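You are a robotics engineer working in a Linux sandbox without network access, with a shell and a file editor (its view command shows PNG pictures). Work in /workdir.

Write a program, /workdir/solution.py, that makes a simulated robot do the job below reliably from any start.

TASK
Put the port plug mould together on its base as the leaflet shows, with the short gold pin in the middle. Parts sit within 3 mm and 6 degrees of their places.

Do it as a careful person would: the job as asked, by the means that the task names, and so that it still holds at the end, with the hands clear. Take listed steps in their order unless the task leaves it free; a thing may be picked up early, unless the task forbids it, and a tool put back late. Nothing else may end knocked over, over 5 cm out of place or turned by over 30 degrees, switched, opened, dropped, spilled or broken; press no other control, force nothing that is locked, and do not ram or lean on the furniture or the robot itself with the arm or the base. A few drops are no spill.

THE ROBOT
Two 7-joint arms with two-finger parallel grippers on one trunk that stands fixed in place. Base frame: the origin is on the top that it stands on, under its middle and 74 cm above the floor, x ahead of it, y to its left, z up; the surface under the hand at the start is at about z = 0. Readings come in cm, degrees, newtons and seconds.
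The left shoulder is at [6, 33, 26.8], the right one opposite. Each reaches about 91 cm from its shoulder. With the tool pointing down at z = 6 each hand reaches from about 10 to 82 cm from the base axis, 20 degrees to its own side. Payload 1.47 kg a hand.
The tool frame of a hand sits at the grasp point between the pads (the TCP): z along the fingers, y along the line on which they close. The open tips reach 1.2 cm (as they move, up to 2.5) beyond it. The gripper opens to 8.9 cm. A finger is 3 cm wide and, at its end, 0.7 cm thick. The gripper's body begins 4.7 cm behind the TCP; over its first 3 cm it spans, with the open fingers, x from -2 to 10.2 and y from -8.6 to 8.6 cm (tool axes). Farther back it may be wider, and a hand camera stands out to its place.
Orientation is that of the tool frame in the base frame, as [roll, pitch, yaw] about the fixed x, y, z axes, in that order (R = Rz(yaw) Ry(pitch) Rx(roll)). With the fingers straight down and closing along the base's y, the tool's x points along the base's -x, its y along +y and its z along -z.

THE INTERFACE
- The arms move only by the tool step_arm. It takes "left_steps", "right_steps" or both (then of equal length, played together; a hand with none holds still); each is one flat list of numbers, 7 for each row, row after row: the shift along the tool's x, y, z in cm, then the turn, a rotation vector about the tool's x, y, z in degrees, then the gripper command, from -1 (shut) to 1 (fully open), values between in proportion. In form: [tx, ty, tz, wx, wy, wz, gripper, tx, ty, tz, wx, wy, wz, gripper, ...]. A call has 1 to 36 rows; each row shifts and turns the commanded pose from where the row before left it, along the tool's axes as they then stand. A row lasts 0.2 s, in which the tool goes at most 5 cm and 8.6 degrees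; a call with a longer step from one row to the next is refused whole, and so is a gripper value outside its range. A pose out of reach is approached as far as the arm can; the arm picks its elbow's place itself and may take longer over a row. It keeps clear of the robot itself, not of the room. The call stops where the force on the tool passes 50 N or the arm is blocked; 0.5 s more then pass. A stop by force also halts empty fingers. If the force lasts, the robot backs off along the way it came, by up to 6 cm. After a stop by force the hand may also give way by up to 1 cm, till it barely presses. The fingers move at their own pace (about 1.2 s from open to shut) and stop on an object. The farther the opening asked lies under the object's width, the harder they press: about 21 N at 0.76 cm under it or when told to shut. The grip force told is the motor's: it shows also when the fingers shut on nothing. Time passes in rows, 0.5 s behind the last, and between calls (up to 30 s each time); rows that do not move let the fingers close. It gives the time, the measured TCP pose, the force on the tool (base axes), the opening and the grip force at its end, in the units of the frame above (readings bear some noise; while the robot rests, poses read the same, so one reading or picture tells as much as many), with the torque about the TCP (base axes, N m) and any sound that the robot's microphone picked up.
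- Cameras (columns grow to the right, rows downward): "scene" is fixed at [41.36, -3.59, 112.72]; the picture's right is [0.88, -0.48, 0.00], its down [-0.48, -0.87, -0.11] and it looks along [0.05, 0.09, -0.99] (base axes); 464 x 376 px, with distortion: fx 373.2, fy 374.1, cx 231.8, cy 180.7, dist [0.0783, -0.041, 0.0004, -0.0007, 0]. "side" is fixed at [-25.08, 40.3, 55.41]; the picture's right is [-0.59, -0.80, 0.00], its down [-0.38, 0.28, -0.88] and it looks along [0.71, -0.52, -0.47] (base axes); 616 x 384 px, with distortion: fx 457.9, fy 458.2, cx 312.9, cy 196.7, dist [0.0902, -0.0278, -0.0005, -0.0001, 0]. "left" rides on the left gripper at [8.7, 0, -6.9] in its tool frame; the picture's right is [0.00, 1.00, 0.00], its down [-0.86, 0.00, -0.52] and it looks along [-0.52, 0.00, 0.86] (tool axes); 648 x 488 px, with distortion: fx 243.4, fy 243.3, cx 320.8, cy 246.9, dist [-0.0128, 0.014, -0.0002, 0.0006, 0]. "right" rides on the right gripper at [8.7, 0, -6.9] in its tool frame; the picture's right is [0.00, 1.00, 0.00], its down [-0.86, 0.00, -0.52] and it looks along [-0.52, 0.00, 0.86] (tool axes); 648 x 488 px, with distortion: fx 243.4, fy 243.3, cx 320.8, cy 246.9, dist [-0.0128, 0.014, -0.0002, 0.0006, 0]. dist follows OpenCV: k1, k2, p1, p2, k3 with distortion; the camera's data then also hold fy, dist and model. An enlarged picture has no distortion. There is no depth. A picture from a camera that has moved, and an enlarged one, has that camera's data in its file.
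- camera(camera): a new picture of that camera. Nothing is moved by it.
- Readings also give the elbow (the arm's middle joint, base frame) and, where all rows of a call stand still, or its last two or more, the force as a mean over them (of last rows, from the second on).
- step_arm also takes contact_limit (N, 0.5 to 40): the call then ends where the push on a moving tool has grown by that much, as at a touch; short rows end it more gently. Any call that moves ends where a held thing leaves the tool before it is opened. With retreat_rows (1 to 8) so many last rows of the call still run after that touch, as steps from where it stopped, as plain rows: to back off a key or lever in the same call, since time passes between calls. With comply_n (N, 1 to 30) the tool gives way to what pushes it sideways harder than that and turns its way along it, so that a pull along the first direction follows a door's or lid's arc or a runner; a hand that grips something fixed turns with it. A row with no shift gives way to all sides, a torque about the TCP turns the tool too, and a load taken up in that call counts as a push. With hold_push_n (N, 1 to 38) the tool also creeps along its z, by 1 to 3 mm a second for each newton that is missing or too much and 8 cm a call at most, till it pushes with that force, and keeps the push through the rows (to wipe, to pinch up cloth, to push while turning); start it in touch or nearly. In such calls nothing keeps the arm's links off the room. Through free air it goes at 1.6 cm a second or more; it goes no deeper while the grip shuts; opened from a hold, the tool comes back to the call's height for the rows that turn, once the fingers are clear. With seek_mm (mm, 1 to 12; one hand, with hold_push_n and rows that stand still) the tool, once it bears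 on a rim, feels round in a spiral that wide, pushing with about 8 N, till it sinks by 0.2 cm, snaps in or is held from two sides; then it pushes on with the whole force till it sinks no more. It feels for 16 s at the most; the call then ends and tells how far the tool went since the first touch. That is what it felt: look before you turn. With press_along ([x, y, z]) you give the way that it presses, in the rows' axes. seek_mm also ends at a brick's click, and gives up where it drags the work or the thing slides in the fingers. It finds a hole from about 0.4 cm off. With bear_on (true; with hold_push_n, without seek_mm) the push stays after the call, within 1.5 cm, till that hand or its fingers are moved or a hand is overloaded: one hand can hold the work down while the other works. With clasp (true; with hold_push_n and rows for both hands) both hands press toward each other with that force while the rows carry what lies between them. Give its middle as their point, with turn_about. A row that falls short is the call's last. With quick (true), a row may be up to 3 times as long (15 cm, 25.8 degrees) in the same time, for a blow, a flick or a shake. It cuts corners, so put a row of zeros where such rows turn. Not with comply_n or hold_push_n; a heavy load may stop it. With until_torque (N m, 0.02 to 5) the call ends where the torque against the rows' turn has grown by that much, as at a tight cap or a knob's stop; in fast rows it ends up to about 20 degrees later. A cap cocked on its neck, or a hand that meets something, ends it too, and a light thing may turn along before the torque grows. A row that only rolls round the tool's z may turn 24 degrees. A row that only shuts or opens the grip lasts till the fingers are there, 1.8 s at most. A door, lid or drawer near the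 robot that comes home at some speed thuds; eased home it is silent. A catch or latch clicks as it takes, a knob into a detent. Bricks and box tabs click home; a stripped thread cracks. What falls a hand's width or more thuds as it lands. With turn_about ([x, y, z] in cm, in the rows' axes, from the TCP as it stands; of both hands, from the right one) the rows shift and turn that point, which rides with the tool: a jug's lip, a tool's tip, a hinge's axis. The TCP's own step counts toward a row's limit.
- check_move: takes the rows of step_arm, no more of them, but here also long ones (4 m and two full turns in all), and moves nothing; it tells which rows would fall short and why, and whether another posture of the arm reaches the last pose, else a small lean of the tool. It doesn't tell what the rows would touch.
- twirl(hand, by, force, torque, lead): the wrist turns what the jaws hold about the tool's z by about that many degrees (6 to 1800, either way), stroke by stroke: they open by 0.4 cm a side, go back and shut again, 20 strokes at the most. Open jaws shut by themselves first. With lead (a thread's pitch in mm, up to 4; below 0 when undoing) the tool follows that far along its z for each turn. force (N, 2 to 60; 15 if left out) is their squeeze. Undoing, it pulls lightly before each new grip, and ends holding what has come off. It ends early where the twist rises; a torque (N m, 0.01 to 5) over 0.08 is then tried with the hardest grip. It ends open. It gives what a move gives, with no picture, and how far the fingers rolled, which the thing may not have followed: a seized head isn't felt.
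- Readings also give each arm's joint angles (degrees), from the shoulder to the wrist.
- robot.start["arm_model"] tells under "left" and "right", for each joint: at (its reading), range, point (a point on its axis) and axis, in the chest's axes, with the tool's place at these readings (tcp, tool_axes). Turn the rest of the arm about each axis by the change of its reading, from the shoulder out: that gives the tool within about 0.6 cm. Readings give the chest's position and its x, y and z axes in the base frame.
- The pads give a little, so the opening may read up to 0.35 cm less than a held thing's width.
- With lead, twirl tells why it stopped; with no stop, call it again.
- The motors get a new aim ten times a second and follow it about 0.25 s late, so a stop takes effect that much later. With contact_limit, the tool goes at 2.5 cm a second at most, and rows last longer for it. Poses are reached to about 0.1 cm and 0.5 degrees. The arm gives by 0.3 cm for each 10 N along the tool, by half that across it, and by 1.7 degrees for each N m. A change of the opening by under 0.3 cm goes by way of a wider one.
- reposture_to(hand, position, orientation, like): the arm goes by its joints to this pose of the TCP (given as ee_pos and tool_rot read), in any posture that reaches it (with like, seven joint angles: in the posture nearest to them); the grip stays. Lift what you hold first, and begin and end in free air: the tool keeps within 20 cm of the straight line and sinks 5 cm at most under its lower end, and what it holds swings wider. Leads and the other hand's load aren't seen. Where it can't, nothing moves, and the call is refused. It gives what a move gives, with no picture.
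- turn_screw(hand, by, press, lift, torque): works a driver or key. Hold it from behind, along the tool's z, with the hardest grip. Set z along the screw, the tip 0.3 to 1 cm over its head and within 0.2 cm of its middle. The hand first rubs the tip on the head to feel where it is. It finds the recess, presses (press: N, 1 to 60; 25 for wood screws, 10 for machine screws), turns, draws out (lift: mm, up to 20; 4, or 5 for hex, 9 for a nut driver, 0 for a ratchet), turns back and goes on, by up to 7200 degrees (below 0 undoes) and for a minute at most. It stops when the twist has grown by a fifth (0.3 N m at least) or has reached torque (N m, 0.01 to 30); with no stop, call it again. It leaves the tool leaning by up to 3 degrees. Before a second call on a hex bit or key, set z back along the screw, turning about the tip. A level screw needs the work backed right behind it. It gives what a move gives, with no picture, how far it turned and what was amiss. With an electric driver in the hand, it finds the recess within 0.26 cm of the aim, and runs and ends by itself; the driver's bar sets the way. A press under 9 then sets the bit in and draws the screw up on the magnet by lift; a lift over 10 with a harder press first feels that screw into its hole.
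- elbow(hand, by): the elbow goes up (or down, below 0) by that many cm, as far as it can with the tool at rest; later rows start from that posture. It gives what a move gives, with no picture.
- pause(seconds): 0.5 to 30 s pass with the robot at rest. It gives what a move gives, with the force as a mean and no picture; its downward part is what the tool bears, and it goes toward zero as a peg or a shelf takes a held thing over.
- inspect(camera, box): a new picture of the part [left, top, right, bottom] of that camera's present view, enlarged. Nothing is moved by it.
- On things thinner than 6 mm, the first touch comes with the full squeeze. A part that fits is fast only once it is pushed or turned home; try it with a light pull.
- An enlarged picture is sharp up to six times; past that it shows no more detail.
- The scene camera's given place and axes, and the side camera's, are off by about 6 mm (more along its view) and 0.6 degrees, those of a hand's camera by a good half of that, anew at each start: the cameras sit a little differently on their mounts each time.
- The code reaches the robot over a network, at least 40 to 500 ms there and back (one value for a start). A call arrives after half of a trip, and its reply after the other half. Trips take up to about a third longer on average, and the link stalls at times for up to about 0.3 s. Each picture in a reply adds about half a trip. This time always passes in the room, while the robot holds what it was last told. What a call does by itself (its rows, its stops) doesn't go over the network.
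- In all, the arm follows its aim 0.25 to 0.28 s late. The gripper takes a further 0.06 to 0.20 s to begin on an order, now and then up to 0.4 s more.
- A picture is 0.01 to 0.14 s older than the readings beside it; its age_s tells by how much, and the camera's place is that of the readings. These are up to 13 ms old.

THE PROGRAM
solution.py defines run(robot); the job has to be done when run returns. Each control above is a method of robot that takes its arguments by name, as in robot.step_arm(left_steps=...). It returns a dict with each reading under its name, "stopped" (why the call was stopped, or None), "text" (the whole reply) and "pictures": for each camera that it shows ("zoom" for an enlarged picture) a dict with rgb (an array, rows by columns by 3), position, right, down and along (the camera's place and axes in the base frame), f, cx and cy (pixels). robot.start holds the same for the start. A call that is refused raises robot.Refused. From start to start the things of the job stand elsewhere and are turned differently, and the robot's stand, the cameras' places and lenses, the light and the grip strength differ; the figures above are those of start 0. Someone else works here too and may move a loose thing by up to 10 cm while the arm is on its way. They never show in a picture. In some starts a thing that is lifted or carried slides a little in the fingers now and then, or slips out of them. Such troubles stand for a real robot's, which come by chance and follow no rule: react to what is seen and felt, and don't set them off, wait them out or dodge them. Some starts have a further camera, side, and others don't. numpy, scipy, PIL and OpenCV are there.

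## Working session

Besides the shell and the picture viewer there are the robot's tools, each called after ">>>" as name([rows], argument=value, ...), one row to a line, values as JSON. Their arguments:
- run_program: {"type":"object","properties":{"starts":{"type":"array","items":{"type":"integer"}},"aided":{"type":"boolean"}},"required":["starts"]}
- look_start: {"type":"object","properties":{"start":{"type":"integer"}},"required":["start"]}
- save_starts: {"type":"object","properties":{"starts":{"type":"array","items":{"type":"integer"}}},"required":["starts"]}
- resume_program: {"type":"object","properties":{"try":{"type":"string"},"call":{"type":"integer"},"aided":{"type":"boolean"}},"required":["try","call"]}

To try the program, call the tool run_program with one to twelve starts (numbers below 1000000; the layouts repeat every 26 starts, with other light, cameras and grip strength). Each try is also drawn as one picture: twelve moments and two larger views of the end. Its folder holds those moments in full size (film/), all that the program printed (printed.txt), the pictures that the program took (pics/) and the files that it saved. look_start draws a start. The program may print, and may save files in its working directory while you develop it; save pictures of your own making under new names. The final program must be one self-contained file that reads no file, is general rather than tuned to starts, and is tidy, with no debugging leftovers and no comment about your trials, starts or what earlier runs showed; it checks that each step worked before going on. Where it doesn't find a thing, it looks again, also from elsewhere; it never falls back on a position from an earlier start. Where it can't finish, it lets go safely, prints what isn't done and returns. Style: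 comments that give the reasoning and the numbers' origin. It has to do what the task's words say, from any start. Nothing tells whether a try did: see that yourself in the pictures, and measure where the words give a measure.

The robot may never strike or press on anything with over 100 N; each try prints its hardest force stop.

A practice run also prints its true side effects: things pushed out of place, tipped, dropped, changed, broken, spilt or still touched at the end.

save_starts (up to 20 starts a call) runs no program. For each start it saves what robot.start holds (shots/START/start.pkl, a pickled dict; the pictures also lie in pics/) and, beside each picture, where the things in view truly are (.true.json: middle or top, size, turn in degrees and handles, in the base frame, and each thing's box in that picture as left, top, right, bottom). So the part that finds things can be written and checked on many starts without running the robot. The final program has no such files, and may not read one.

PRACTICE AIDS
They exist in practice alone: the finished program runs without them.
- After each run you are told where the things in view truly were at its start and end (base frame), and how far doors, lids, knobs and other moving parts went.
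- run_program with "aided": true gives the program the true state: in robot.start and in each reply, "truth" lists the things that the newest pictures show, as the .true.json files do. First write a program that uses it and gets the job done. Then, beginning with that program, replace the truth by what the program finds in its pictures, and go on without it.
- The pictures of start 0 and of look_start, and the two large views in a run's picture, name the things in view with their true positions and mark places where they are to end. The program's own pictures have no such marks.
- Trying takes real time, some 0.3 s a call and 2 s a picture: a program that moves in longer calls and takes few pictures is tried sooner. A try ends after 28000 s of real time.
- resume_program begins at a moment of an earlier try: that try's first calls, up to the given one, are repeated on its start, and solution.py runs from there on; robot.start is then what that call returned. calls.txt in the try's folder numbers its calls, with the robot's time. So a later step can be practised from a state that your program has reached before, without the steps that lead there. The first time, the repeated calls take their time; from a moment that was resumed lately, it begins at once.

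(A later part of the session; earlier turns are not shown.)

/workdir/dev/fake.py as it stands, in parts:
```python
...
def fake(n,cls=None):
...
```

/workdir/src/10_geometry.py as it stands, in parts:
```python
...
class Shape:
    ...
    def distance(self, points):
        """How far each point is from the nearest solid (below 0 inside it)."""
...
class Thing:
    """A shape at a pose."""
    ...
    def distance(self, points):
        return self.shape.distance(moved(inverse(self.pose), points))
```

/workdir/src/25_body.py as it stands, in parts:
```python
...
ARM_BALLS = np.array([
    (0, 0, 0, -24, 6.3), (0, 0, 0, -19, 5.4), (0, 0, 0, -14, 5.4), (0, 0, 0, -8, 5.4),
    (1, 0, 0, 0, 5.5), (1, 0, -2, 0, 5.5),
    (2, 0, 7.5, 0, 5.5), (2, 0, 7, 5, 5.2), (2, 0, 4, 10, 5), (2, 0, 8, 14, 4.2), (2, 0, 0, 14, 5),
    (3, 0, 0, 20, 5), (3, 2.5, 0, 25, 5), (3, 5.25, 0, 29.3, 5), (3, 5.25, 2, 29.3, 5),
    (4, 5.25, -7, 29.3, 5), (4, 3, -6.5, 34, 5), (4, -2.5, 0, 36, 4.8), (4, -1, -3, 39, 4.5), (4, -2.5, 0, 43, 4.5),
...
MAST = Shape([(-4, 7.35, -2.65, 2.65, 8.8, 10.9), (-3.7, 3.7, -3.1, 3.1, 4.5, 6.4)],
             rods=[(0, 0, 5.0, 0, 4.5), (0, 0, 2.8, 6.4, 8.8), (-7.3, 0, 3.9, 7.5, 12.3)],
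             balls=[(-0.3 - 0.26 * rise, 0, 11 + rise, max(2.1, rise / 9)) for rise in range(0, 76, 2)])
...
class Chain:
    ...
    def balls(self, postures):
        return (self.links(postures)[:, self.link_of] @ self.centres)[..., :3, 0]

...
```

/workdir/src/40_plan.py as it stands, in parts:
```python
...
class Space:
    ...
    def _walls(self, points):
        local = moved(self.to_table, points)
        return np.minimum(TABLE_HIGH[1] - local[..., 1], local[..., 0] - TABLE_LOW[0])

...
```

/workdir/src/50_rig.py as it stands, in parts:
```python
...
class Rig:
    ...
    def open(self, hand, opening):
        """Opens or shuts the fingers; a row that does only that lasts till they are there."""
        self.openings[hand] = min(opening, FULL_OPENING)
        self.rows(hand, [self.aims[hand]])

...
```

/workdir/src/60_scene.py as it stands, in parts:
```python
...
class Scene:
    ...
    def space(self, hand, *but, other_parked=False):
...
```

View /workdir/runs/027_start2018/film.png

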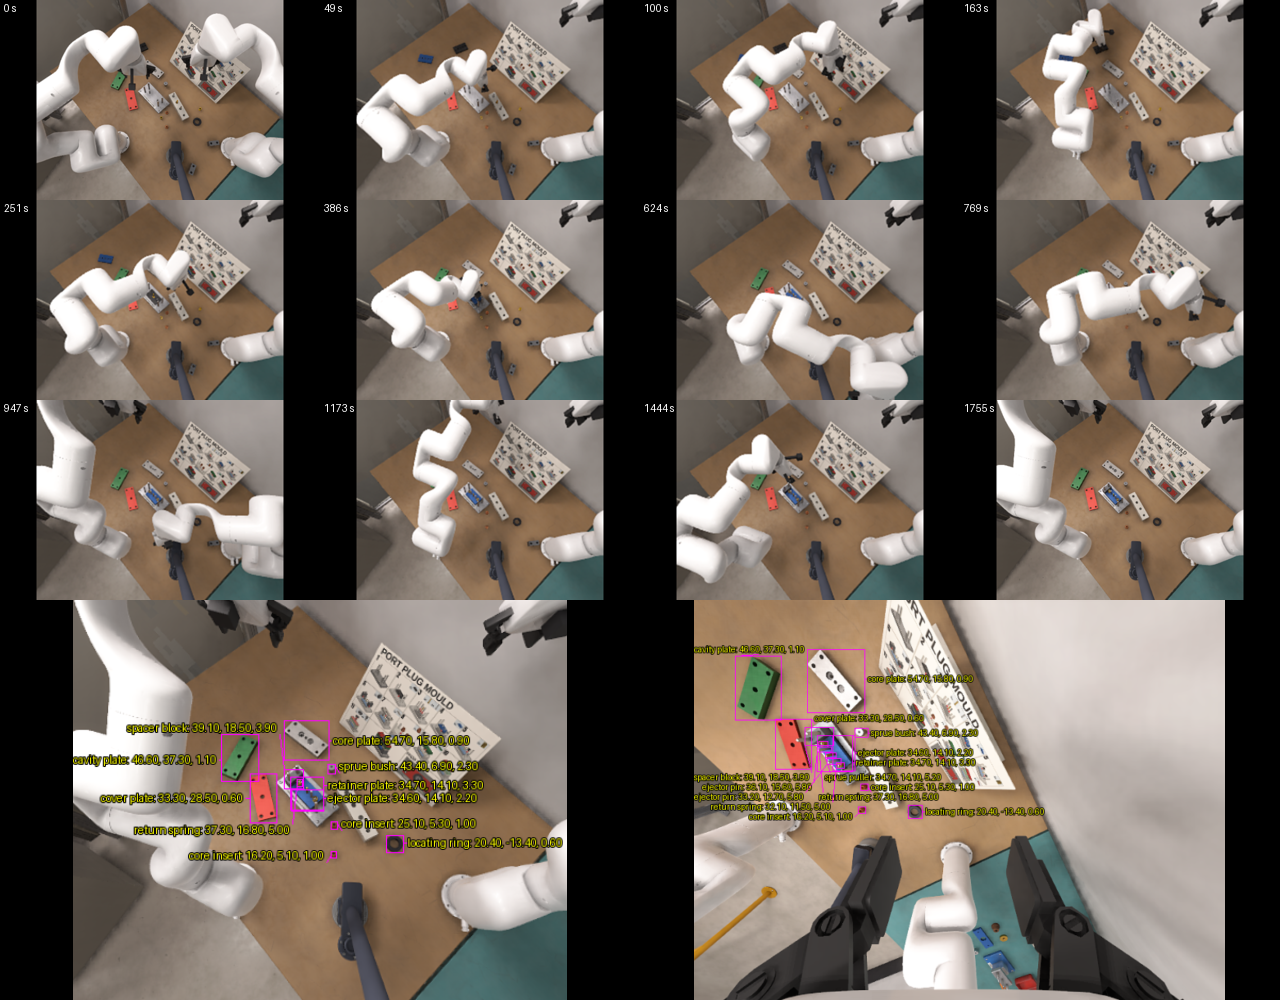

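```bash
cd /workdir; grep -v "reply {'stops so far'" runs/027_start2018/log.txt | grep -n -E "=== MOVE spacer|SETBACK" | cut -c1-250; echo; awk '/=== MOVE spacer/{c++} c==2' runs/027_start2018/log.txt | head -50 | cut -c1-330; cat dev/debug.py
```

```text
164:[100 t121 c23] SETBACK stopped in row 7 (left hand): the held thing left the tool; the commanded pose is now the measured one
523:[365 t490 c48] === MOVE spacer block left (-6.38,-9.22,-0.07 yaw68.1 lean0.0) rest 0 tool (-6.46,-9.43,5.40 yaw-111.9 lean15.0) seat
546:[389 t533 c53] SETBACK stopped (left hand): the held thing left the tool; the commanded pose is now the measured one
1100:[796 t1202 c188] === MOVE spacer block right (7.97,-21.80,-0.02 yaw-171.2 lean0.0) rest 0 tool (7.88,-21.25,5.51 yaw98.8 lean30.0) ('put', '(16.34,13.23,0.00 yaw160.0 lean0.0)')
1161:[842 t1263 c194] === MOVE spacer block right (16.36,13.39,-0.03 yaw160.1 lean0.0) rest 0 tool (16.36,13.39,5.39 yaw-19.9 lean0.0) seat

[796 t1202 c188] === MOVE spacer block right (7.97,-21.80,-0.02 yaw-171.2 lean0.0) rest 0 tool (7.88,-21.25,5.51 yaw98.8 lean30.0) ('put', '(16.34,13.23,0.00 yaw160.0 lean0.0)')
[797 t1202 c188]   reply {'stops so far': '2, the hardest at 60 N'}
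[797 t1211 c188] swing l x1 (45.22,22.53,59.08 yaw-14.9 lean10.2) off [-0.02  0.05 -0.02] q [ 18   0  -4  56   0 114   0] dq [ 4  0 -4  1  0  0  0] F [0.7, -0.3, -0.6] w 8.83 
[798 t1211 c188]   reply {'stops so far': '2, the hardest at 60 N'}
[798 t1212 c188] rows r n1  (45.25,-22.47,59.09 yaw14.9 lean10.1) off [ 0.03  0.01 -0.02] [-0.07 -0.11 -0.12] F [-0.1, 0.7, 0.2] w 4.03 q [ 14   0   1  55   0 115   0] 
[799 t1212 c189]   reply {'stops so far': '2, the hardest at 60 N'}
[800 t1214 c189]   reply {'stops so far': '2, the hardest at 60 N'}
[800 t1216 c189] swing r x2 (7.90,-21.26,19.96 yaw99.0 lean30.1) off [ 0.02 -0.01 -0.05] q [ 89 -46   1 158  -4  97  -9] dq [-1  0  1  0  0  0 -1] F [-0.4, -0.6, -0.1] w 4.03 
[801 t1216 c189]   reply {'stops so far': '2, the hardest at 60 N'}
[802 t1217 c189] fit spacer_block [802] (8.07,-21.87,-0.02 yaw-170.8 lean0.0) d [ 0.1  -0.07  0.  ] [0.  0.  0.4] share 0.99 n94
[802 t1217 c189] fit locating_ring [802] (20.36,-13.37,-0.00 yaw-0.0 lean0.0) d [ 0.01 -0.01  0.  ] [-0.  0. -0.] share 0.76 n25
[803 t1217 c189] fit spacer_block [803] (45.64,-37.44,0.00 yaw150.0 lean0.0) d [0. 0. 0.] [0. 0. 0.] share 0.00 n0
[803 t1217 c189] fit spacer_block [803] (46.67,-38.12,0.00 yaw150.0 lean0.0) d [0. 0. 0.] [0. 0. 0.] share 0.00 n0
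[804 t1217 c189] fit spacer_block [804] (-0.49,-33.86,-0.00 yaw-15.3 lean0.0) d [ 0.05  0.09 -0.  ] [-0.    0.   -0.34] share 0.19 n53
[804 t1217 c189] fit spacer_block [804] (-1.40,-33.33,-0.00 yaw-53.0 lean0.0) d [ 0.01  0.03 -0.  ] [-0.   -0.   -0.49] share 0.11 n73
[804 t1217 c189] fit spacer_block [804] (-0.93,-35.45,0.00 yaw-7.0 lean0.0) d [-0.1  -0.05  0.  ] [ 0.   -0.    0.49] share 0.00 n0
[805 t1217 c190] fit spacer_block [805] (28.78,-56.01,0.00 yaw112.5 lean0.0) d [0. 0. 0.] [0. 0. 0.] share 0.00 n0
[805 t1217 c190] fit spacer_block [805] (28.44,-54.65,0.00 yaw120.0 lean0.0) d [0. 0. 0.] [0. 0. 0.] share 0.00 n0
[806 t1217 c190] fit spacer_block [806] (32.80,-51.65,0.00 yaw135.0 lean0.0) d [0. 0. 0.] [0. 0. 0.] share 0.00 n0
[807 t1217 c190] fit spacer_block [807] (38.30,-46.15,0.00 yaw135.0 lean0.0) d [0. 0. 0.] [0. 0. 0.] share 0.00 n0
[808 t1217 c190] fit spacer_block [808] (48.17,-37.40,0.00 yaw60.0 lean0.0) d [0. 0. 0.] [0. 0. 0.] share 0.00 n0
[809 t1217 c190] fit spacer_block [809] (35.30,-49.15,0.00 yaw135.0 lean0.0) d [0. 0. 0.] [0. 0. 0.] share 0.00 n0
[810 t1217 c190] fit spacer_block [810] (8.07,-21.89,-0.03 yaw-170.2 lean0.0) d [-0.02 -0.09 -0.03] [ 0.   -0.   -1.98] share 1.00 n94
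[811 t1217 c190]   reply {'stops so far': '2, the hardest at 60 N'}
[811 t1226 c190] rows r n8 {'contact_limit': 4} (7.90,-21.36,8.49 yaw99.9 lean30.3) off [-0.08 -0.02 -0.06] [-0.31  0.03  0.04] F [0.5, 0.6, 0.9] w 4.03 q [ 88 -32   2 171  -4  71  -8] 
[812 t1226 c190]   reply {'stops so far': '2, the hardest at 60 N'}
[813 t1227 c191] fit spacer_block [813] (8.07,-22.02,-0.06 yaw-170.2 lean0.0) d [ 0.   -0.13 -0.06] [-0.   -0.    0.01] share 0.99 n94
[814 t1227 c191]   reply {'stops so far': '2, the hardest at 60 N'}
[814 t1230 c191] rows r n5 {'contact_limit': 4} (7.96,-21.54,5.48 yaw99.9 lean29.9) off [-0.02 -0.07  0.03] [0.08 0.1  0.03] F [-0.1, 0.0, -0.4] w 4.03 q [ 87 -25   3 173  -4  62  -7] 
[815 t1230 c191]   reply {'stops so far': '2, the hardest at 60 N'}
[816 t1231 c191] fit spacer_block [816] (8.09,-22.05,-0.06 yaw-170.1 lean0.0) d [ 0.02 -0.03  0.  ] [0.   0.   0.08] share 0.99 n94
[817 t1231 c191]   reply {'stops so far': '2, the hardest at 60 N'}
[817 t1232 c191] rows r n1  (7.96,-21.53,5.49 yaw99.9 lean29.9) off [-0.01 -0.05  0.03] [0.07 0.08 0.03] F [-0.5, 0.3, -0.1] w 2.58 q [ 87 -26   3 173  -4  62  -7] 
[817 t1232 c191] gripped spacer block 2.58 27.8 [0.03 0.   0.03]
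[818 t1232 c191]   reply {'stops so far': '2, the hardest at 60 N'}
[818 t1235 c191] rows r n7  (8.03,-21.43,8.57 yaw99.9 lean29.9) off [0.06 0.05 0.05] [0.07 0.08 0.03] F [0.1, 0.4, -1.0] w 2.58 q [ 88 -33   1 171  -5  71  -8] 
[819 t1235 c191]   reply {'stops so far': '2, the hardest at 60 N'}
[819 t1237 c191] rows r n8  (8.00,-21.54,20.04 yaw99.9 lean29.9) off [ 0.03 -0.06  0.08] [0.07 0.08 0.03] F [-0.5, 0.1, -2.1] w 2.58 q [ 89 -47   1 158  -4  98 -10] 
[820 t1237 c191]   reply {'stops so far': '2, the hardest at 60 N'}
[821 t1238 c191] fit spacer_block [821] (8.10,-22.06,14.47 yaw-170.2 lean0.1) d [ 0.01 -0.    0.01] [-0.12 -0.05 -0.07] share 0.92 n76
[821 t1238 c191] hold [-0.01  0.01 -0.01] [ 0.01 -0.12  0.08] 0.92 
[822 t1238 c191]   reply {'stops so far': '2, the hardest at 60 N'}
[822 t1241 c191] swing r x1 (16.54,13.79,20.01 yaw70.2 lean29.9) off [ 0.02  0.07 -0.03] q [76 29  0 82  3 99  5] dq [0 0 0 0 0 0 0] F [0.0, 0.2, -1.2] w 2.58 
[823 t1241 c191]   reply {'stops so far': '2, the hardest at 60 N'}
[824 t1242 c191] fit spacer_block [824] (16.32,13.25,14.50 yaw160.1 lean0.2) d [0.   0.01 0.  ] [-0.   -0.04 -0.04] share 0.92 n76
[824 t1242 c191] hold [ 0.    0.   -0.01] [-0.02  0.01  0.05] 0.92 
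[825 t1242 c191] fit pin_rack [825] (29.18,-1.64,-0.02 yaw29.8 lean0.0) d [ 0.13 -0.02 -0.  ] [0.   0.   0.25] share 0.97 n212
[825 t1242 c191] fit core_insert [825] (16.24,5.18,-0.00 yaw0.0 lean0.0) d [ 0.1  -0.03 -0.  ] [-0.  0.  0.] share 0.65 n101
[825 t1242 c191] fit core_insert [825] (25.10,5.38,0.00 yaw0.0 lean0.0) d [-0.01  0.01 -0.  ] [-0. -0.  0.] share 0.62 n102
[826 t1242 c192] fit spacer_block [826] (-19.95,13.48,-0.00 yaw-179.5 lean0.0) d [-0.04  0.13 -0.  ] [-0.    0.    0.49] share 0.14 n83
# ---- development only: logging ----
import time as _time, pickle as _pickle, os as _os, sys as _sys
np.set_printoptions(precision=2,suppress=True,linewidth=200)
_LOG=open('log.txt','w'); _os.makedirs('fits',exist_ok=True); _N=[0,0]; _RIG=[None]
def log(*a):
    print(f'[{_N[0]} t{_RIG[0].now["time"] if _RIG[0] else 0:.0f} c{_time.process_time():.0f}]',*a,file=_LOG,flush=True)
def _p(T): return f'({T[0,3]:.2f},{T[1,3]:.2f},{T[2,3]:.2f} yaw{yaw_of(T):.1f} lean{min(lean_of(T),180-lean_of(T)):.1f})'
class _Spy:
    def __init__(s,robot): s.r=robot; s.start=robot.start; s.Refused=robot.Refused
    def __getattr__(s,name):
        f=getattr(s.r,name)
        def call(**k):
            _N[0]+=1
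            try: r=f(**k)
            except s.r.Refused as e:
                log("REFUSED",name,e,np.round(k.get("like",0))); raise
            odd={a:b for a,b in r.items() if a not in s.start and 'mean force' not in a and 'joints allow' not in a and 'stopped' not in a and b is not None}
            if odd and name not in('camera','inspect'): log('  reply',odd)
            if r.get('truth'): s.truth=r['truth']
            return r
        return call
_init=Rig.__init__
def _i(s,robot): _init(s,_Spy(robot)); _RIG[0]=s
Rig.__init__=_i
_rows=Rig.rows
def _r(s,hand,poses,**k):
    stop=_rows(s,hand,poses,**k); T=s.tool(hand); n=s.now
    log(f'rows {hand[0]} n{len(poses)}',k or '',_p(T),'off',T[:3,3]-poses[-1][:3,3],twist(T@inverse(poses[-1])),'F',n[hand+'_force'],'w',n[hand+'_gripper_width'],'q',s.posture(hand).round(0).astype(int),(stop or '')[:110])
    return stop
Rig.rows=_r
_swing=Rig.swing
def _s(s,hand,goal,*a):
    n=_N[0]; stop=_swing(s,hand,goal,*a); T=s.tool(hand)
    log(f'swing {hand[0]} x{_N[0]-n}',_p(T),'off',T[:3,3]-s.aims[hand][:3,3],'q',s.posture(hand).round(0).astype(int),'dq',(s.posture(hand)-goal).round(0).astype(int),'F',s.now[hand+'_force'],'w',s.now[hand+'_gripper_width'],stop or '')
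    return stop
Rig.swing=_s
_look=Rig.look
def _l(s,camera,points=None):
    v=_look(s,camera,points)
    if v is not None: v.n=_N[0]; v.cam=camera; v.readings={k:x for k,x in s.now.items() if k not in('pictures','text','truth','arm_model')}; v.mount=s.mounts[camera].copy()
    if v is not None: _pickle.dump((v.cam,v.readings,v.mount,v.told),open(f'fits/{v.n:04d}.pkl','wb'))
    return v
Rig.look=_l
_fit=fit
def _name(shape): return next((k.name for k in [BASE,RACK]+[s.kind for s in STEPS] if k.shape is shape),'other').replace(' ','_')
def fit(thing,views,loose,others=(),reach=0.3,about=None,mount=None):
    f=_fit(thing,views,loose,others,reach,about,mount)
    log('fit',_name(thing.shape),[getattr(v,'n',0) for v in views],_p(f.pose),'d',f.pose[:3,3]-thing.pose[:3,3],twist(f.pose@inverse(thing.pose)),f'share {f.share:.2f} n{f.count}',*((mount[:3,3],twist(mount)) if mount is not None else ()))
    if len(views)==1 and getattr(views[0],'n',0):
        v=views[0]; im=v.rgb.copy(); P,uv,n=outline(Thing(thing.shape,f.pose),v,others)
        if len(P):
            g,ok=nearest_edges(v,uv,n,2)
            for p,o in zip(uv,ok&(abs(g)<1.2)): cv2.circle(im,(int(p[0]*16),int(p[1]*16)),20,(0,255,0) if o else (255,0,255),-1,cv2.LINE_AA,4)
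        _N[1]+=1; cv2.putText(im,f'{v.n} {_name(thing.shape)} {f.share:.2f}',(5,24),0,0.8,(255,255,0),2)
        cv2.imwrite(f'fits/{v.n:04d}_{_N[1]:04d}_{_name(thing.shape)}.jpg',im[...,::-1])
    return f
class _P(_pickle.Pickler):
    def __init__(s,f):
        super().__init__(f); G=globals(); s.ids={id(v):k for k,v in G.items() if isinstance(v,(Kind,Shape)) or (isinstance(v,type) and v.__module__==Kind.__module__)}
        s.ids.update({id(v.shape):k+'.shape' for k,v in G.items() if isinstance(v,Kind)}); s.ids.update({id(x):f'STEPS[{i}]' for i,x in enumerate(STEPS)})
    def persistent_id(s,o): return 'None' if isinstance(o,_Spy) else s.ids.get(id(o))
class _U(_pickle.Unpickler):
    def persistent_load(s,k): return eval(k,globals())
def _vs(s): d=dict(s.__dict__); d.update(_slopes={},_colours=None,_covered=None); return d
View.__getstate__=_vs
def _dump(o,name):
    with open(name,'wb') as f: _P(f).dump(o)
def _load(name): return _U(open(name,'rb')).load()
```

```bash
cd /workdir; grep -n -E "=== MOVE spring|SETBACK" runs/027_start2019/log.txt | cut -c1-250; echo; awk '/=== MOVE spring/{c++} c>=2' runs/027_start2019/log.txt | head -60 | cut -c1-330
```

```text
533:[369 t422 c53] === MOVE spring left (31.96,9.34,-0.00 yaw-0.0 lean0.0) rest 0 tool (31.96,9.34,3.39 yaw-30.0 lean0.0) seat
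588:[404 t471 c61] === MOVE spring right (-5.02,-17.74,-0.00 yaw0.0 lean0.0) rest 0 tool (-6.65,-17.31,3.17 yaw165.0 lean32.0) seat
636:[427 t520 c71] SETBACK stopped (right hand): the arm was blocked (upper arm on something outside); the commanded pose is now the measured one
642:[430 t524 c71] SETBACK stopped (right hand): the arm was blocked; the commanded pose is now the measured one

[404 t471 c61] === MOVE spring right (-5.02,-17.74,-0.00 yaw0.0 lean0.0) rest 0 tool (-6.65,-17.31,3.17 yaw165.0 lean32.0) seat
[405 t480 c61] swing l x1 (45.29,22.52,59.19 yaw-14.9 lean10.2) off [0.05 0.04 0.1 ] q [ 23   0  -8  55   0 115   0] dq [ 8  0 -8  0  0  0  0] F [0.3, 0.4, 0.3] w 2.36 
[406 t481 c61] rows r n1  (45.30,-22.46,59.03 yaw14.8 lean10.1) off [ 0.06  0.02 -0.07] [ 0.12 -0.08 -0.19] F [-0.6, -0.1, -0.1] w 2.99 q [ 14   0   1  55   0 115   0] 
[408 t489 c65] swing r x2 (-13.40,-29.65,74.14 yaw117.6 lean36.2) off [-0.   -0.02 -0.05] q [147 -27   1  52  16 120  37] dq [-6  0  1  0  4  1 -2] F [0.3, 0.1, 0.0] w 2.99 
[410 t492 c65] swing r x2 (-6.56,-17.34,17.62 yaw165.3 lean32.0) off [ 0.09 -0.03 -0.05] q [141 -25   1 150 -11  85 -19] dq [-1  0  0  0  0  0 -1] F [0.2, 0.0, 0.4] w 2.99 
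[412 t493 c65] fit pin_rack [412] (15.32,-11.50,-0.06 yaw0.1 lean0.0) d [0.13 0.04 0.  ] [ 0.   -0.    0.05] share 0.87 n240
[412 t493 c65] fit spring [412] (-4.99,-17.77,-0.00 yaw0.0 lean0.0) d [ 0.03 -0.03  0.  ] [-0.  0.  0.] share 0.89 n100
[413 t493 c65] fit spring [413] (-5.07,-17.77,-0.00 yaw0.0 lean0.0) d [-0.05 -0.03 -0.  ] [0. 0. 0.] share 0.93 n100
[414 t499 c65] rows r n8 {'contact_limit': 4} (-6.64,-17.35,5.98 yaw165.1 lean32.0) off [ 0.06 -0.02 -0.03] [-0.16  0.04 -0.01] F [0.6, -0.2, -0.2] w 2.99 q [138  -8   3 158 -14  61 -14] 
[416 t500 c65] fit spring [416] (-4.97,-17.78,-0.00 yaw0.0 lean0.0) d [ 0.   -0.01 -0.  ] [-0.  0.  0.] share 0.71 n86
[416 t500 c65] fit spring [416] (-5.08,-17.78,0.00 yaw0.0 lean0.0) d [ 0.2  -0.01  0.  ] [0. 0. 0.] share 0.71 n86
[416 t500 c65] fit spring [416] (-5.43,-17.68,-0.00 yaw-0.0 lean0.0) d [ 0.15 -0.01 -0.  ] [-0. -0. -0.] share 0.60 n86
[417 t502 c65] rows r n5 {'contact_limit': 4} (-6.61,-17.38,3.24 yaw165.1 lean32.0) off [-0.01 -0.04  0.07] [-0.16  0.04 -0.01] F [0.5, 0.5, 0.9] w 2.99 q [137  -2   4 158 -15  55 -12] 
[419 t503 c65] fit spring [419] (-4.97,-17.79,-0.00 yaw-15.0 lean0.0) d [ 0.   -0.01  0.  ] [ 0. -0.  0.] share 0.52 n75
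[420 t505 c65] rows r n1  (-6.59,-17.39,3.23 yaw165.1 lean31.9) off [ 0.01 -0.04  0.04] [-0.11  0.13 -0.  ] F [-0.1, 0.6, -0.1] w 1.6 q [137  -2   4 158 -15  54 -12] 
[420 t505 c65] gripped spring 1.6 27.4 [0.04 0.   0.04]
[421 t506 c65] rows r n6  (-6.61,-17.37,6.06 yaw165.1 lean31.9) off [-0.01 -0.02  0.03] [-0.11  0.13 -0.  ] F [1.2, -0.1, -0.1] w 1.6 q [137  -8   4 158 -13  61 -14] 
[422 t509 c65] rows r n8  (-6.52,-17.36,17.73 yaw165.1 lean31.9) off [ 0.08 -0.01  0.04] [-0.11  0.13 -0.  ] F [0.6, -0.3, 0.3] w 1.6 q [142 -25   0 150 -11  85 -19] 
[424 t510 c65] fit spring [424] (-4.91,-17.80,14.50 yaw-15.0 lean0.0) d [-0.   -0.    0.03] [ 0.02  0.02 -0.  ] share 0.55 n47
[424 t510 c65] fit spring [424] (-4.92,-17.79,14.53 yaw-15.0 lean0.6) d [-0.02  0.01  0.06] [0.2  0.62 0.01] share 0.74 n47
[424 t510 c66] fit spring [424] (-4.79,-17.83,14.56 yaw-15.0 lean4.3) d [-0.04  0.02  0.01] [0.45 1.61 0.  ] share 0.55 n51
[424 t510 c66] fit spring [424] (-5.13,-17.74,14.46 yaw-15.0 lean7.8) d [-0.05  0.02  0.05] [0.45 1.7  0.  ] share 0.81 n42
[424 t510 c66] fit spring [424] (-4.61,-17.88,14.68 yaw-15.0 lean11.4) d [-0.02  0.    0.03] [ 0.16  0.58 -0.  ] share 0.46 n56
[424 t510 c66] fit spring [424] (-5.24,-17.71,14.50 yaw-15.0 lean11.5) d [ 0.02 -0.    0.14] [-0.14 -0.53  0.  ] share 0.68 n41
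[424 t510 c66] fit spring [424] (-4.92,-17.79,14.12 yaw-15.0 lean0.4) d [-0.01  0.01 -0.05] [0.08 0.41 0.01] share 0.43 n53
[424 t510 c66] fit spring [424] (-4.69,-17.86,14.27 yaw-15.0 lean7.7) d [ 0.05 -0.02  0.02] [-0.41 -1.61  0.  ] share 0.41 n59
[424 t510 c66] fit spring [424] (-5.05,-17.75,14.12 yaw-15.0 lean5.3) d [ 0.03 -0.    0.02] [-0.19 -0.7   0.01] share 0.52 n50
[424 t510 c66] fit spring [424] (-4.59,-17.89,14.33 yaw-15.0 lean12.1) d [ 0.   -0.   -0.02] [-0.05 -0.09 -0.01] share 0.50 n64
[424 t510 c66] fit spring [424] (-5.29,-17.69,14.00 yaw-15.0 lean12.9) d [-0.03  0.01 -0.06] [0.24 0.87 0.  ] share 0.53 n47
[424 t510 c66] fit spring [424] (-4.96,-17.78,13.87 yaw-15.0 lean1.3) d [-0.05  0.02  0.  ] [0.31 1.26 0.  ] share 0.36 n56
[424 t510 c66] fit spring [424] (-4.74,-17.84,14.02 yaw-15.0 lean6.1) d [0.01 0.01 0.07] [-0.04 -0.06  0.01] share 0.49 n63
[424 t510 c66] fit spring [424] (-5.05,-17.77,13.86 yaw-15.0 lean5.2) d [ 0.03 -0.01  0.05] [-0.26 -0.81  0.01] share 0.44 n55
[424 t510 c66] fit spring [424] (-4.61,-17.88,14.07 yaw-15.0 lean11.4) d [-0.02  0.01  0.02] [ 0.13  0.62 -0.01] share 0.51 n69
[424 t510 c66] fit spring [424] (-5.31,-17.69,13.80 yaw-15.0 lean13.4) d [-0.05  0.02  0.03] [ 0.36  1.34 -0.  ] share 0.47 n55
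[424 t510 c66] fit spring [424] (-4.90,-17.81,13.60 yaw-15.0 lean0.3) d [ 0.01 -0.01  0.03] [-0.05 -0.25 -0.01] share 0.42 n64
[424 t510 c66] fit spring [424] (-4.77,-17.84,13.66 yaw-15.0 lean5.5) d [-0.02  0.    0.01] [ 0.16  0.44 -0.  ] share 0.36 n70
[424 t510 c66] fit spring [424] (-5.12,-17.75,13.42 yaw-15.0 lean6.8) d [-0.04  0.01 -0.09] [0.16 0.8  0.01] share 0.37 n63
[424 t510 c66] fit spring [424] (-4.59,-17.88,13.71 yaw-15.0 lean12.0) d [ 0.    0.01 -0.04] [ 0.   -0.01  0.01] share 0.42 n79
[424 t510 c66] fit spring [424] (-5.24,-17.72,13.48 yaw-15.0 lean11.7) d [ 0.01 -0.01  0.02] [-0.11 -0.33 -0.01] share 0.37 n59
[424 t510 c66] fit spring [424] (-4.85,-17.80,13.29 yaw-15.0 lean1.3) d [ 0.06 -0.    0.02] [-0.3  -1.23  0.03] share 0.38 n68
[424 t510 c66] fit spring [424] (-4.76,-17.84,13.29 yaw-15.0 lean5.7) d [-0.02  0.01 -0.06] [0.11 0.33 0.01] share 0.38 n73
[424 t510 c66] fit spring [424] (-5.08,-17.76,13.18 yaw-15.0 lean5.9) d [ 0.   -0.   -0.02] [-0.06 -0.08  0.01] share 0.37 n68
[424 t510 c66] fit spring [424] (-4.55,-17.89,13.50 yaw-15.0 lean12.8) d [ 0.04 -0.    0.05] [-0.22 -0.79  0.01] share 0.42 n84
[424 t510 c66] fit spring [424] (-5.26,-17.70,13.12 yaw-15.0 lean12.1) d [-0.    0.01 -0.05] [0.02 0.09 0.01] share 0.39 n64
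[424 t510 c66] hold [ 0.2   0.   -0.11] [ 0.    7.75 -0.01] 0.81 SLID
[426 t519 c71] swing r x2 (-17.70,-31.08,78.85 yaw163.7 lean44.8) off [-0.02  0.    0.02] q [122 -19  20  33  17 119  -3] dq [-2  0  0  0  2  0  0] F [0.1, 0.4, 0.1] w 1.6 
[427 t519 c71]   reply {'the right upper arm leant on something, up to 76 N': '', 'hardest press of base, trunk or arm so far': '64 N', 'stops so far': 1}
[427 t520 c71] swing r x1 (-14.45,-17.05,76.94 yaw129.7 lean46.6) off [0. 0. 0.] q [121 -27  13  57  -2 103   6] dq [ -5   1  31 -37  58  17 -52] F [0.8, 0.3, 0.6] w 1.6 stopped (right hand): the arm was blocked (upper arm on something outside); the commanded pose is now the measured one
[427 t520 c71] SETBACK stopped (right hand): the arm was blocked (upper arm on something outside); the commanded pose is now the measured one
[428 t520 c71]   reply {'the right upper arm leant on something, up to 26 N': '', 'hardest press of base, trunk or arm so far': '64 N', 'stops so far': 1}
[429 t522 c71]   reply {'hardest press of base, trunk or arm so far': '64 N', 'stops so far': 1}
[429 t523 c71] swing r x1 (-7.17,-15.18,79.24 yaw116.5 lean47.9) off [ 0.07  0.02 -0.05] q [116 -24   8  47  -4 110   6] dq [-1  0  0  0  1  0  0] F [0.4, -0.1, -0.4] w 1.6 
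[430 t523 c71]   reply {'the right forearm leant on something, up to 22 N': '', 'hardest press of base, trunk or arm so far': '64 N', 'stops so far': 2}
[430 t524 c71] swing r x1 (-6.42,-14.43,78.11 yaw112.2 lean45.2) off [0. 0. 0.] q [108 -24  10  47  -3 112   6] dq [ 46  -5 -24   2  15 -22  -9] F [-0.1, 0.2, 0.1] w 1.6 stopped (right hand): the arm was blocked; the commanded pose is now the measured one
[430 t524 c71] SETBACK stopped (right hand): the arm was blocked; the commanded pose is now the measured one
[431 t524 c71]   reply {'hardest press of base, trunk or arm so far': '64 N', 'stops so far': 2}
[432 t525 c71]   reply {'hardest press of base, trunk or arm so far': '64 N', 'stops so far': 2}
[433 t528 c71]   reply {'hardest press of base, trunk or arm so far': '64 N', 'stops so far': 2}
[433 t529 c71] swing r x2 (43.41,-20.66,49.83 yaw36.5 lean21.5) off [-0.07 -0.16 -0.04] q [ 41 -16  -7  92 -23  98  -6] dq [-2  0  2  0  0  0  0] F [0.9, 0.2, -0.3] w 1.6 
[434 t529 c71]   reply {'hardest press of base, trunk or arm so far': '64 N', 'stops so far': 2}
```

```bash
cd /workdir; awk '/=== MOVE spacer/{c++} c==1' runs/027_start2018/log.txt | grep -v " fit " | head -34 | cut -c1-330; echo; grep -n -E "leant|hardest|struck" runs/027_start2018/log.txt | awk -F'reply' '!s[$2]++' | cut -c1-300; echo; grep -l -E "leant" runs/*/log.txt
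```

```text
[365 t490 c48] === MOVE spacer block left (-6.38,-9.22,-0.07 yaw68.1 lean0.0) rest 0 tool (-6.46,-9.43,5.40 yaw-111.9 lean15.0) seat
[366 t494 c48] swing r x1 (45.23,-22.51,59.10 yaw15.2 lean10.3) off [ 0.01 -0.03 -0.01] q [ 29   0 -14  56   0 114   0] dq [ 14   0 -14   1   0   0   0] F [0.9, 0.5, -0.8] w 2.38 
[367 t496 c48] rows l n1  (45.27,22.48,59.15 yaw-14.9 lean9.9) off [0.03 0.   0.05] [0.02 0.1  0.09] F [-0.1, 0.7, 0.3] w 7.05 q [ 20   0  -4  54   0 115   0] 
[369 t502 c50] swing l x2 (-2.68,2.81,109.36 yaw130.7 lean56.1) off [ 0.03 -0.03  0.02] q [ 54  -5  46  34 -22  27  -9] dq [-2  0  2 -1 -1  0  0] F [-0.2, -0.5, -0.7] w 7.08 
[371 t506 c50] swing l x2 (-6.54,-10.88,44.18 yaw-104.6 lean7.6) off [-0.03 -0.04  0.05] q [ 56   5  49  77   3 103   2] dq [ 4  0 -5  0  1  0  0] F [-0.1, -0.1, 0.3] w 7.08 
[372 t507 c50] swing l x1 (-9.80,-13.61,31.99 yaw-121.1 lean9.8) off [-0.09  0.05 -0.03] q [ 65  17  52  86 -11  93  -4] dq [ 2  0 -3 -1  1  1  0] F [0.5, 0.5, -1.3] w 7.08 
[373 t509 c50] swing l x1 (-7.15,-11.15,19.91 yaw-111.7 lean14.9) off [-0.01 -0.03  0.01] q [ 62  17  51 105 -13  79   6] dq [ 0  0 -1  0  0  0  0] F [0.4, -0.8, -0.2] w 7.08 
[377 t516 c51] rows l n8 {'contact_limit': 4} (-6.37,-9.58,8.12 yaw-112.3 lean14.9) off [0.01 0.01 0.04] [-0.09  0.04  0.24] F [-0.2, 0.3, -0.9] w 7.08 q [ 64  25  47 118 -21  62  10] 
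[380 t519 c51] rows l n5 {'contact_limit': 4} (-6.38,-9.49,5.44 yaw-112.3 lean14.9) off [-0.03  0.09  0.07] [-0.09  0.04  0.16] F [0.2, -0.2, 0.8] w 7.08 q [ 65  28  45 118 -24  59  12] 
[383 t523 c51] rows l n1  (-6.43,-9.56,5.46 yaw-112.3 lean14.9) off [-0.07  0.    0.08] [-0.07  0.03  0.13] F [0.0, 0.8, 1.1] w 5.6 q [ 65  28  45 118 -24  59  12] 
[383 t523 c51] gripped spacer block 5.6 28.0 [-0.04 -0.    0.1 ]
[384 t525 c51] rows l n6  (-6.39,-9.68,8.21 yaw-112.3 lean14.9) off [-0.03 -0.12  0.1 ] [-0.11 -0.06  0.1 ] F [0.0, -0.2, -0.9] w 5.6 q [ 64  25  47 117 -21  62  10] 
[385 t527 c51] rows l n8  (-7.17,-11.29,19.80 yaw-112.3 lean14.9) off [-0.13 -0.03 -0.08] [-0.07  0.03  0.13] F [0.4, 0.2, -1.1] w 5.6 q [ 62  18  51 105 -14  79   5] 
[387 t528 c51] hold [ 0.02  0.03 -0.  ] [-0.04  0.2   0.01] 1.00 
[388 t528 c53]   reply {'heard': 'thud'}
[388 t532 c53] swing l x1 (-20.53,-12.33,44.79 yaw-97.3 lean25.0) off [ 0.03 -0.02  0.1 ] q [66 24 62 66  4 98 30] dq [ 1  0 -1  0  1  0  0] F [1.0, 0.2, 0.2] w 4.88 
[389 t533 c53] swing l x1 (-20.11,-12.67,45.30 yaw-95.7 lean24.7) off [0. 0. 0.] q [65 23 62 66  4 98 31] dq [ 29  26   4  13  -4  13 -57] F [0.6, 0.3, 2.1] w 0.0 stopped (left hand): the held thing left the tool; the commanded pose is now the measured one
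[389 t533 c53] SETBACK stopped (left hand): the held thing left the tool; the commanded pose is now the measured one
[391 t536 c53] rows l n1  (-20.38,-12.52,44.92 yaw-96.2 lean24.7) off [-0.27  0.15 -0.38] [ 0.49 -0.15 -0.51] F [0.3, 0.4, 0.9] w 8.83 q [65 23 62 66  4 97 31] 
[392 t540 c53] swing l x1 (-17.50,-14.23,31.76 yaw150.0 lean29.9) off [-0.03 -0.06  0.1 ] q [  64   19   48   89   16   83 -101] dq [-2  1  3  0 -1  0  1] F [-0.6, -0.5, 0.1] w 8.83 
[395 t546 c55] swing l x1 (-0.80,-12.78,59.65 yaw-146.4 lean22.1) off [0.08 0.01 0.07] q [ 55  -3  37  63   9  98 -49] dq [-12   0  11  -1   1   0   0] F [0.5, -0.1, 0.3] w 8.83 
[396 t546 c55] REFUSED reposture_to it found no way there; nothing moved [  75. -104.   -6.  169.  -27.   12.   57.]
[399 t551 c55] REFUSED reposture_to it found no way there; nothing moved [  75. -104.   -6.  169.  -27.   12.   57.]
[407 t562 c55] swing l x8 (13.08,13.68,59.07 yaw38.4 lean75.9) off [ 0.01 -0.05 -0.04] q [  74 -104   -5  170  -24   11   55] dq [-1  0  1  0  3 -1 -2] F [-0.4, -0.2, 0.3] w 8.83 
[407 t562 c55] swing l x11 (13.08,13.68,59.07 yaw38.4 lean75.9) off [ 0.01 -0.05 -0.04] q [  74 -104   -5  170  -24   11   55] dq [-1  0  1  0  3 -1 -2] F [-0.4, -0.2, 0.3] w 8.83 
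[407 t562 c55] swing l x12 (13.08,13.68,59.07 yaw38.4 lean75.9) off [ 0.01 -0.05 -0.04] q [  74 -104   -5  170  -24   11   55] dq [-1  0  1  0  3 -1 -2] F [-0.4, -0.2, 0.3] w 8.83 
[408 t565 c55] swing l x1 (-14.64,21.82,57.79 yaw-165.9 lean31.4) off [-0.06  0.    0.09] q [152 -31  18  90 -26 118 -12] dq [-6 -1  3  0  2 -2 -3] F [-0.2, 0.0, 0.5] w 8.83 
[409 t567 c55] swing l x1 (-29.35,-8.39,17.05 yaw155.3 lean15.0) off [ 0.03 -0.09  0.01] q [149  22 -16  99  -9  66 -66] dq [-4  0  4 -1 -2  1  1] F [0.3, -1.1, -0.8] w 8.83 
[412 t570 c56] swing l x1 (-28.96,-17.47,17.04 yaw-149.9 lean15.0) off [0.03 0.   0.  ] q [147  52 -40  57  23  93 -35] dq [-2 -1  5  0 -3 -1  2] F [0.6, -0.2, 0.6] w 8.83 
[416 t581 c60] swing l x2 (-3.09,45.10,63.35 yaw-170.8 lean18.1) off [-0.06 -0.08  0.02] q [144 -11  55  37  11 166  35] dq [-5 -1  1  0  0  0 -4] F [-0.4, -0.9, 0.1] w 8.83 
[417 t581 c60] REFUSED reposture_to it found no way there; nothing moved [134. -72. -44.  35.  79. 160.  31.]
[420 t587 c60] REFUSED reposture_to it found no way there; nothing moved [134. -72. -44.  35.  79. 160.  31.]
[428 t596 c60] swing l x8 (27.59,62.33,56.08 yaw-137.4 lean69.1) off [ 0.11 -0.02 -0.08] q [135 -73 -40  35  76 159  30] dq [ 1 -1  3  0 -4 -1  0] F [0.1, -0.2, 0.5] w 8.83 
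[428 t596 c60] swing l x11 (27.59,62.33,56.08 yaw-137.4 lean69.1) off [ 0.11 -0.02 -0.08] q [135 -73 -40  35  76 159  30] dq [ 1 -1  3  0 -4 -1  0] F [0.1, -0.2, 0.5] w 8.83 

926:[693 t1040 c154]   reply {'stops so far': '1, the hardest at 60 N'}
956:[701 t1057 c157]   reply {'stops so far': '2, the hardest at 60 N'}

runs/022_start1024/log.txt
runs/027_start2019/log.txt
```

```bash
cd /workdir; export OMP_NUM_THREADS=1; cat > tmp/t65.py <<'E'
exec(open('/workdir/dev/fake.py').read())
def log(*a): pass
s=fake(17); sp=s.space('right'); ch=s.rig.chains['right']
def show(q):
    q=np.array(q,float); c=ch.balls(q[None])[0]; w=sp._walls(c)-ch.radii; i=w.argmin()
    m=Thing(MAST).distance(c)-ch.radii; k=m.argmin()
    print(q.round(),'wall',w[i].round(2),'ball',ARM_BALLS[i],c[i].round(1),'mast',m[k].round(1),ARM_BALLS[k,0])
for q in ([121,-27,13,57,-2,103,6],[108,-24,10,47,-3,112,6],[116,-24,8,47,-4,110,6],[147,-27,1,52,16,120,37],[141,-25,1,150,-11,85,-19],[142,-25,0,150,-11,85,-19]): show(q)
print()
for q in np.linspace([122,-19,20,33,17,119,-3],[126,-28,-18,94,-60,86,58],8): show(q)
print()
for q in np.linspace([116,-24,8,47,-4,110,6],[62,-19,34,45,-18,134,15],8): show(q)
E
python3 tmp/t65.py; sed -n 424,432p runs/027_start2019/calls.txt | cut -c1-400
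```

```text
[121. -27.  13.  57.  -2. 103.   6.] wall -0.23 ball [ 4.  -2.5  0.  36.   4.8] [ 11.  -44.2  64.9] mast 18.9 6.0
[108. -24.  10.  47.  -3. 112.   6.] wall -0.45 ball [ 4.  -2.5  0.  36.   4.8] [  8.8 -44.4  64.9] mast 20.1 6.0
[116. -24.   8.  47.  -4. 110.   6.] wall 0.15 ball [ 4.  -2.5  0.  36.   4.8] [ 10.5 -43.8  64.9] mast 20.8 6.0
[147. -27.   1.  52.  16. 120.  37.] wall 1.38 ball [ 2.   0.   8.  14.   4.2] [  7.  -43.2  39.3] mast 22.2 0.0
[141. -25.   1. 150. -11.  85. -19.] wall 1.61 ball [ 2.   0.   8.  14.   4.2] [  5.6 -43.   39.5] mast 4.5 5.0
[142. -25.   0. 150. -11.  85. -19.] wall 1.6 ball [ 2.   0.   8.  14.   4.2] [  5.7 -43.   39.5] mast 4.4 5.0

[122. -19.  20.  33.  17. 119.  -3.] wall 1.51 ball [ 4.  -2.5  0.  36.   4.8] [ 10.9 -42.4  64.5] mast 22.2 0.0
[123. -20.  15.  42.   6. 114.   6.] wall 1.89 ball [ 4.  -2.5  0.  36.   4.8] [ 10.6 -42.1  65.1] mast 21.4 6.0
[123. -22.   9.  50.  -5. 110.  14.] wall 2.51 ball [ 4.  -2.5  0.  36.   4.8] [ 10.5 -41.4  65.6] mast 16.3 6.0
[124. -23.   4.  59. -16. 105.  23.] wall 2.58 ball [ 2.   0.   8.  14.   4.2] [  2.4 -42.   39.7] mast 12.3 6.0
[124. -24.  -2.  68. -27. 100.  32.] wall 2.31 ball [ 2.   0.   8.  14.   4.2] [  2.6 -42.2  39.6] mast 10.1 6.0
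[125. -25.  -7.  77. -38.  95.  41.] wall 2.04 ball [ 2.   0.   8.  14.   4.2] [  2.9 -42.5  39.4] mast 9.5 6.0
[125. -27. -13.  85. -49.  91.  49.] wall 1.78 ball [ 2.   0.   8.  14.   4.2] [  3.1 -42.8  39.3] mast 9.3 6.0
[126. -28. -18.  94. -60.  86.  58.] wall 1.53 ball [ 2.   0.   8.  14.   4.2] [  3.4 -43.   39.2] mast 9.4 6.0

[116. -24.   8.  47.  -4. 110.   6.] wall 0.15 ball [ 4.  -2.5  0.  36.   4.8] [ 10.5 -43.8  64.9] mast 20.8 6.0
[108. -23.  12.  47.  -6. 113.   7.] wall -0.09 ball [ 4.  -2.5  0.  36.   4.8] [  8.6 -44.   65. ] mast 19.4 6.0
[101. -23.  15.  46.  -8. 117.   9.] wall -0.04 ball [ 4.  -2.5  0.  36.   4.8] [  6.8 -44.   65.1] mast 18.0 6.0
[ 93. -22.  19.  46. -10. 120.  10.] wall 0.29 ball [ 4.  -2.5  0.  36.   4.8] [  5.  -43.7  65.1] mast 16.4 6.0
[ 85. -21.  23.  46. -12. 124.  11.] wall 0.88 ball [ 4.  -2.5  0.  36.   4.8] [  3.3 -43.1  65.2] mast 14.9 6.0
[ 77. -20.  27.  46. -14. 127.  12.] wall 1.7 ball [ 4.  -2.5  0.  36.   4.8] [  1.8 -42.3  65.3] mast 13.6 6.0
[ 70. -20.  30.  45. -16. 131.  14.] wall 2.71 ball [ 4.  -2.5  0.  36.   4.8] [  0.5 -41.2  65.3] mast 12.4 6.0
[ 62. -19.  34.  45. -18. 134.  15.] wall 3.89 ball [ 4.  -2.5  0.  36.   4.8] [ -0.6 -40.1  65.4] mast 11.5 6.0
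424 519.0 s reposture_to
425 520.5 s reposture_to
426 521.6 s pause
427 523.1 s reposture_to
428 524.1 s reposture_to
429 525.3 s pause
430 527.7 s reposture_to
431 529.2 s reposture_to
432 531.8 s reposture_to
```

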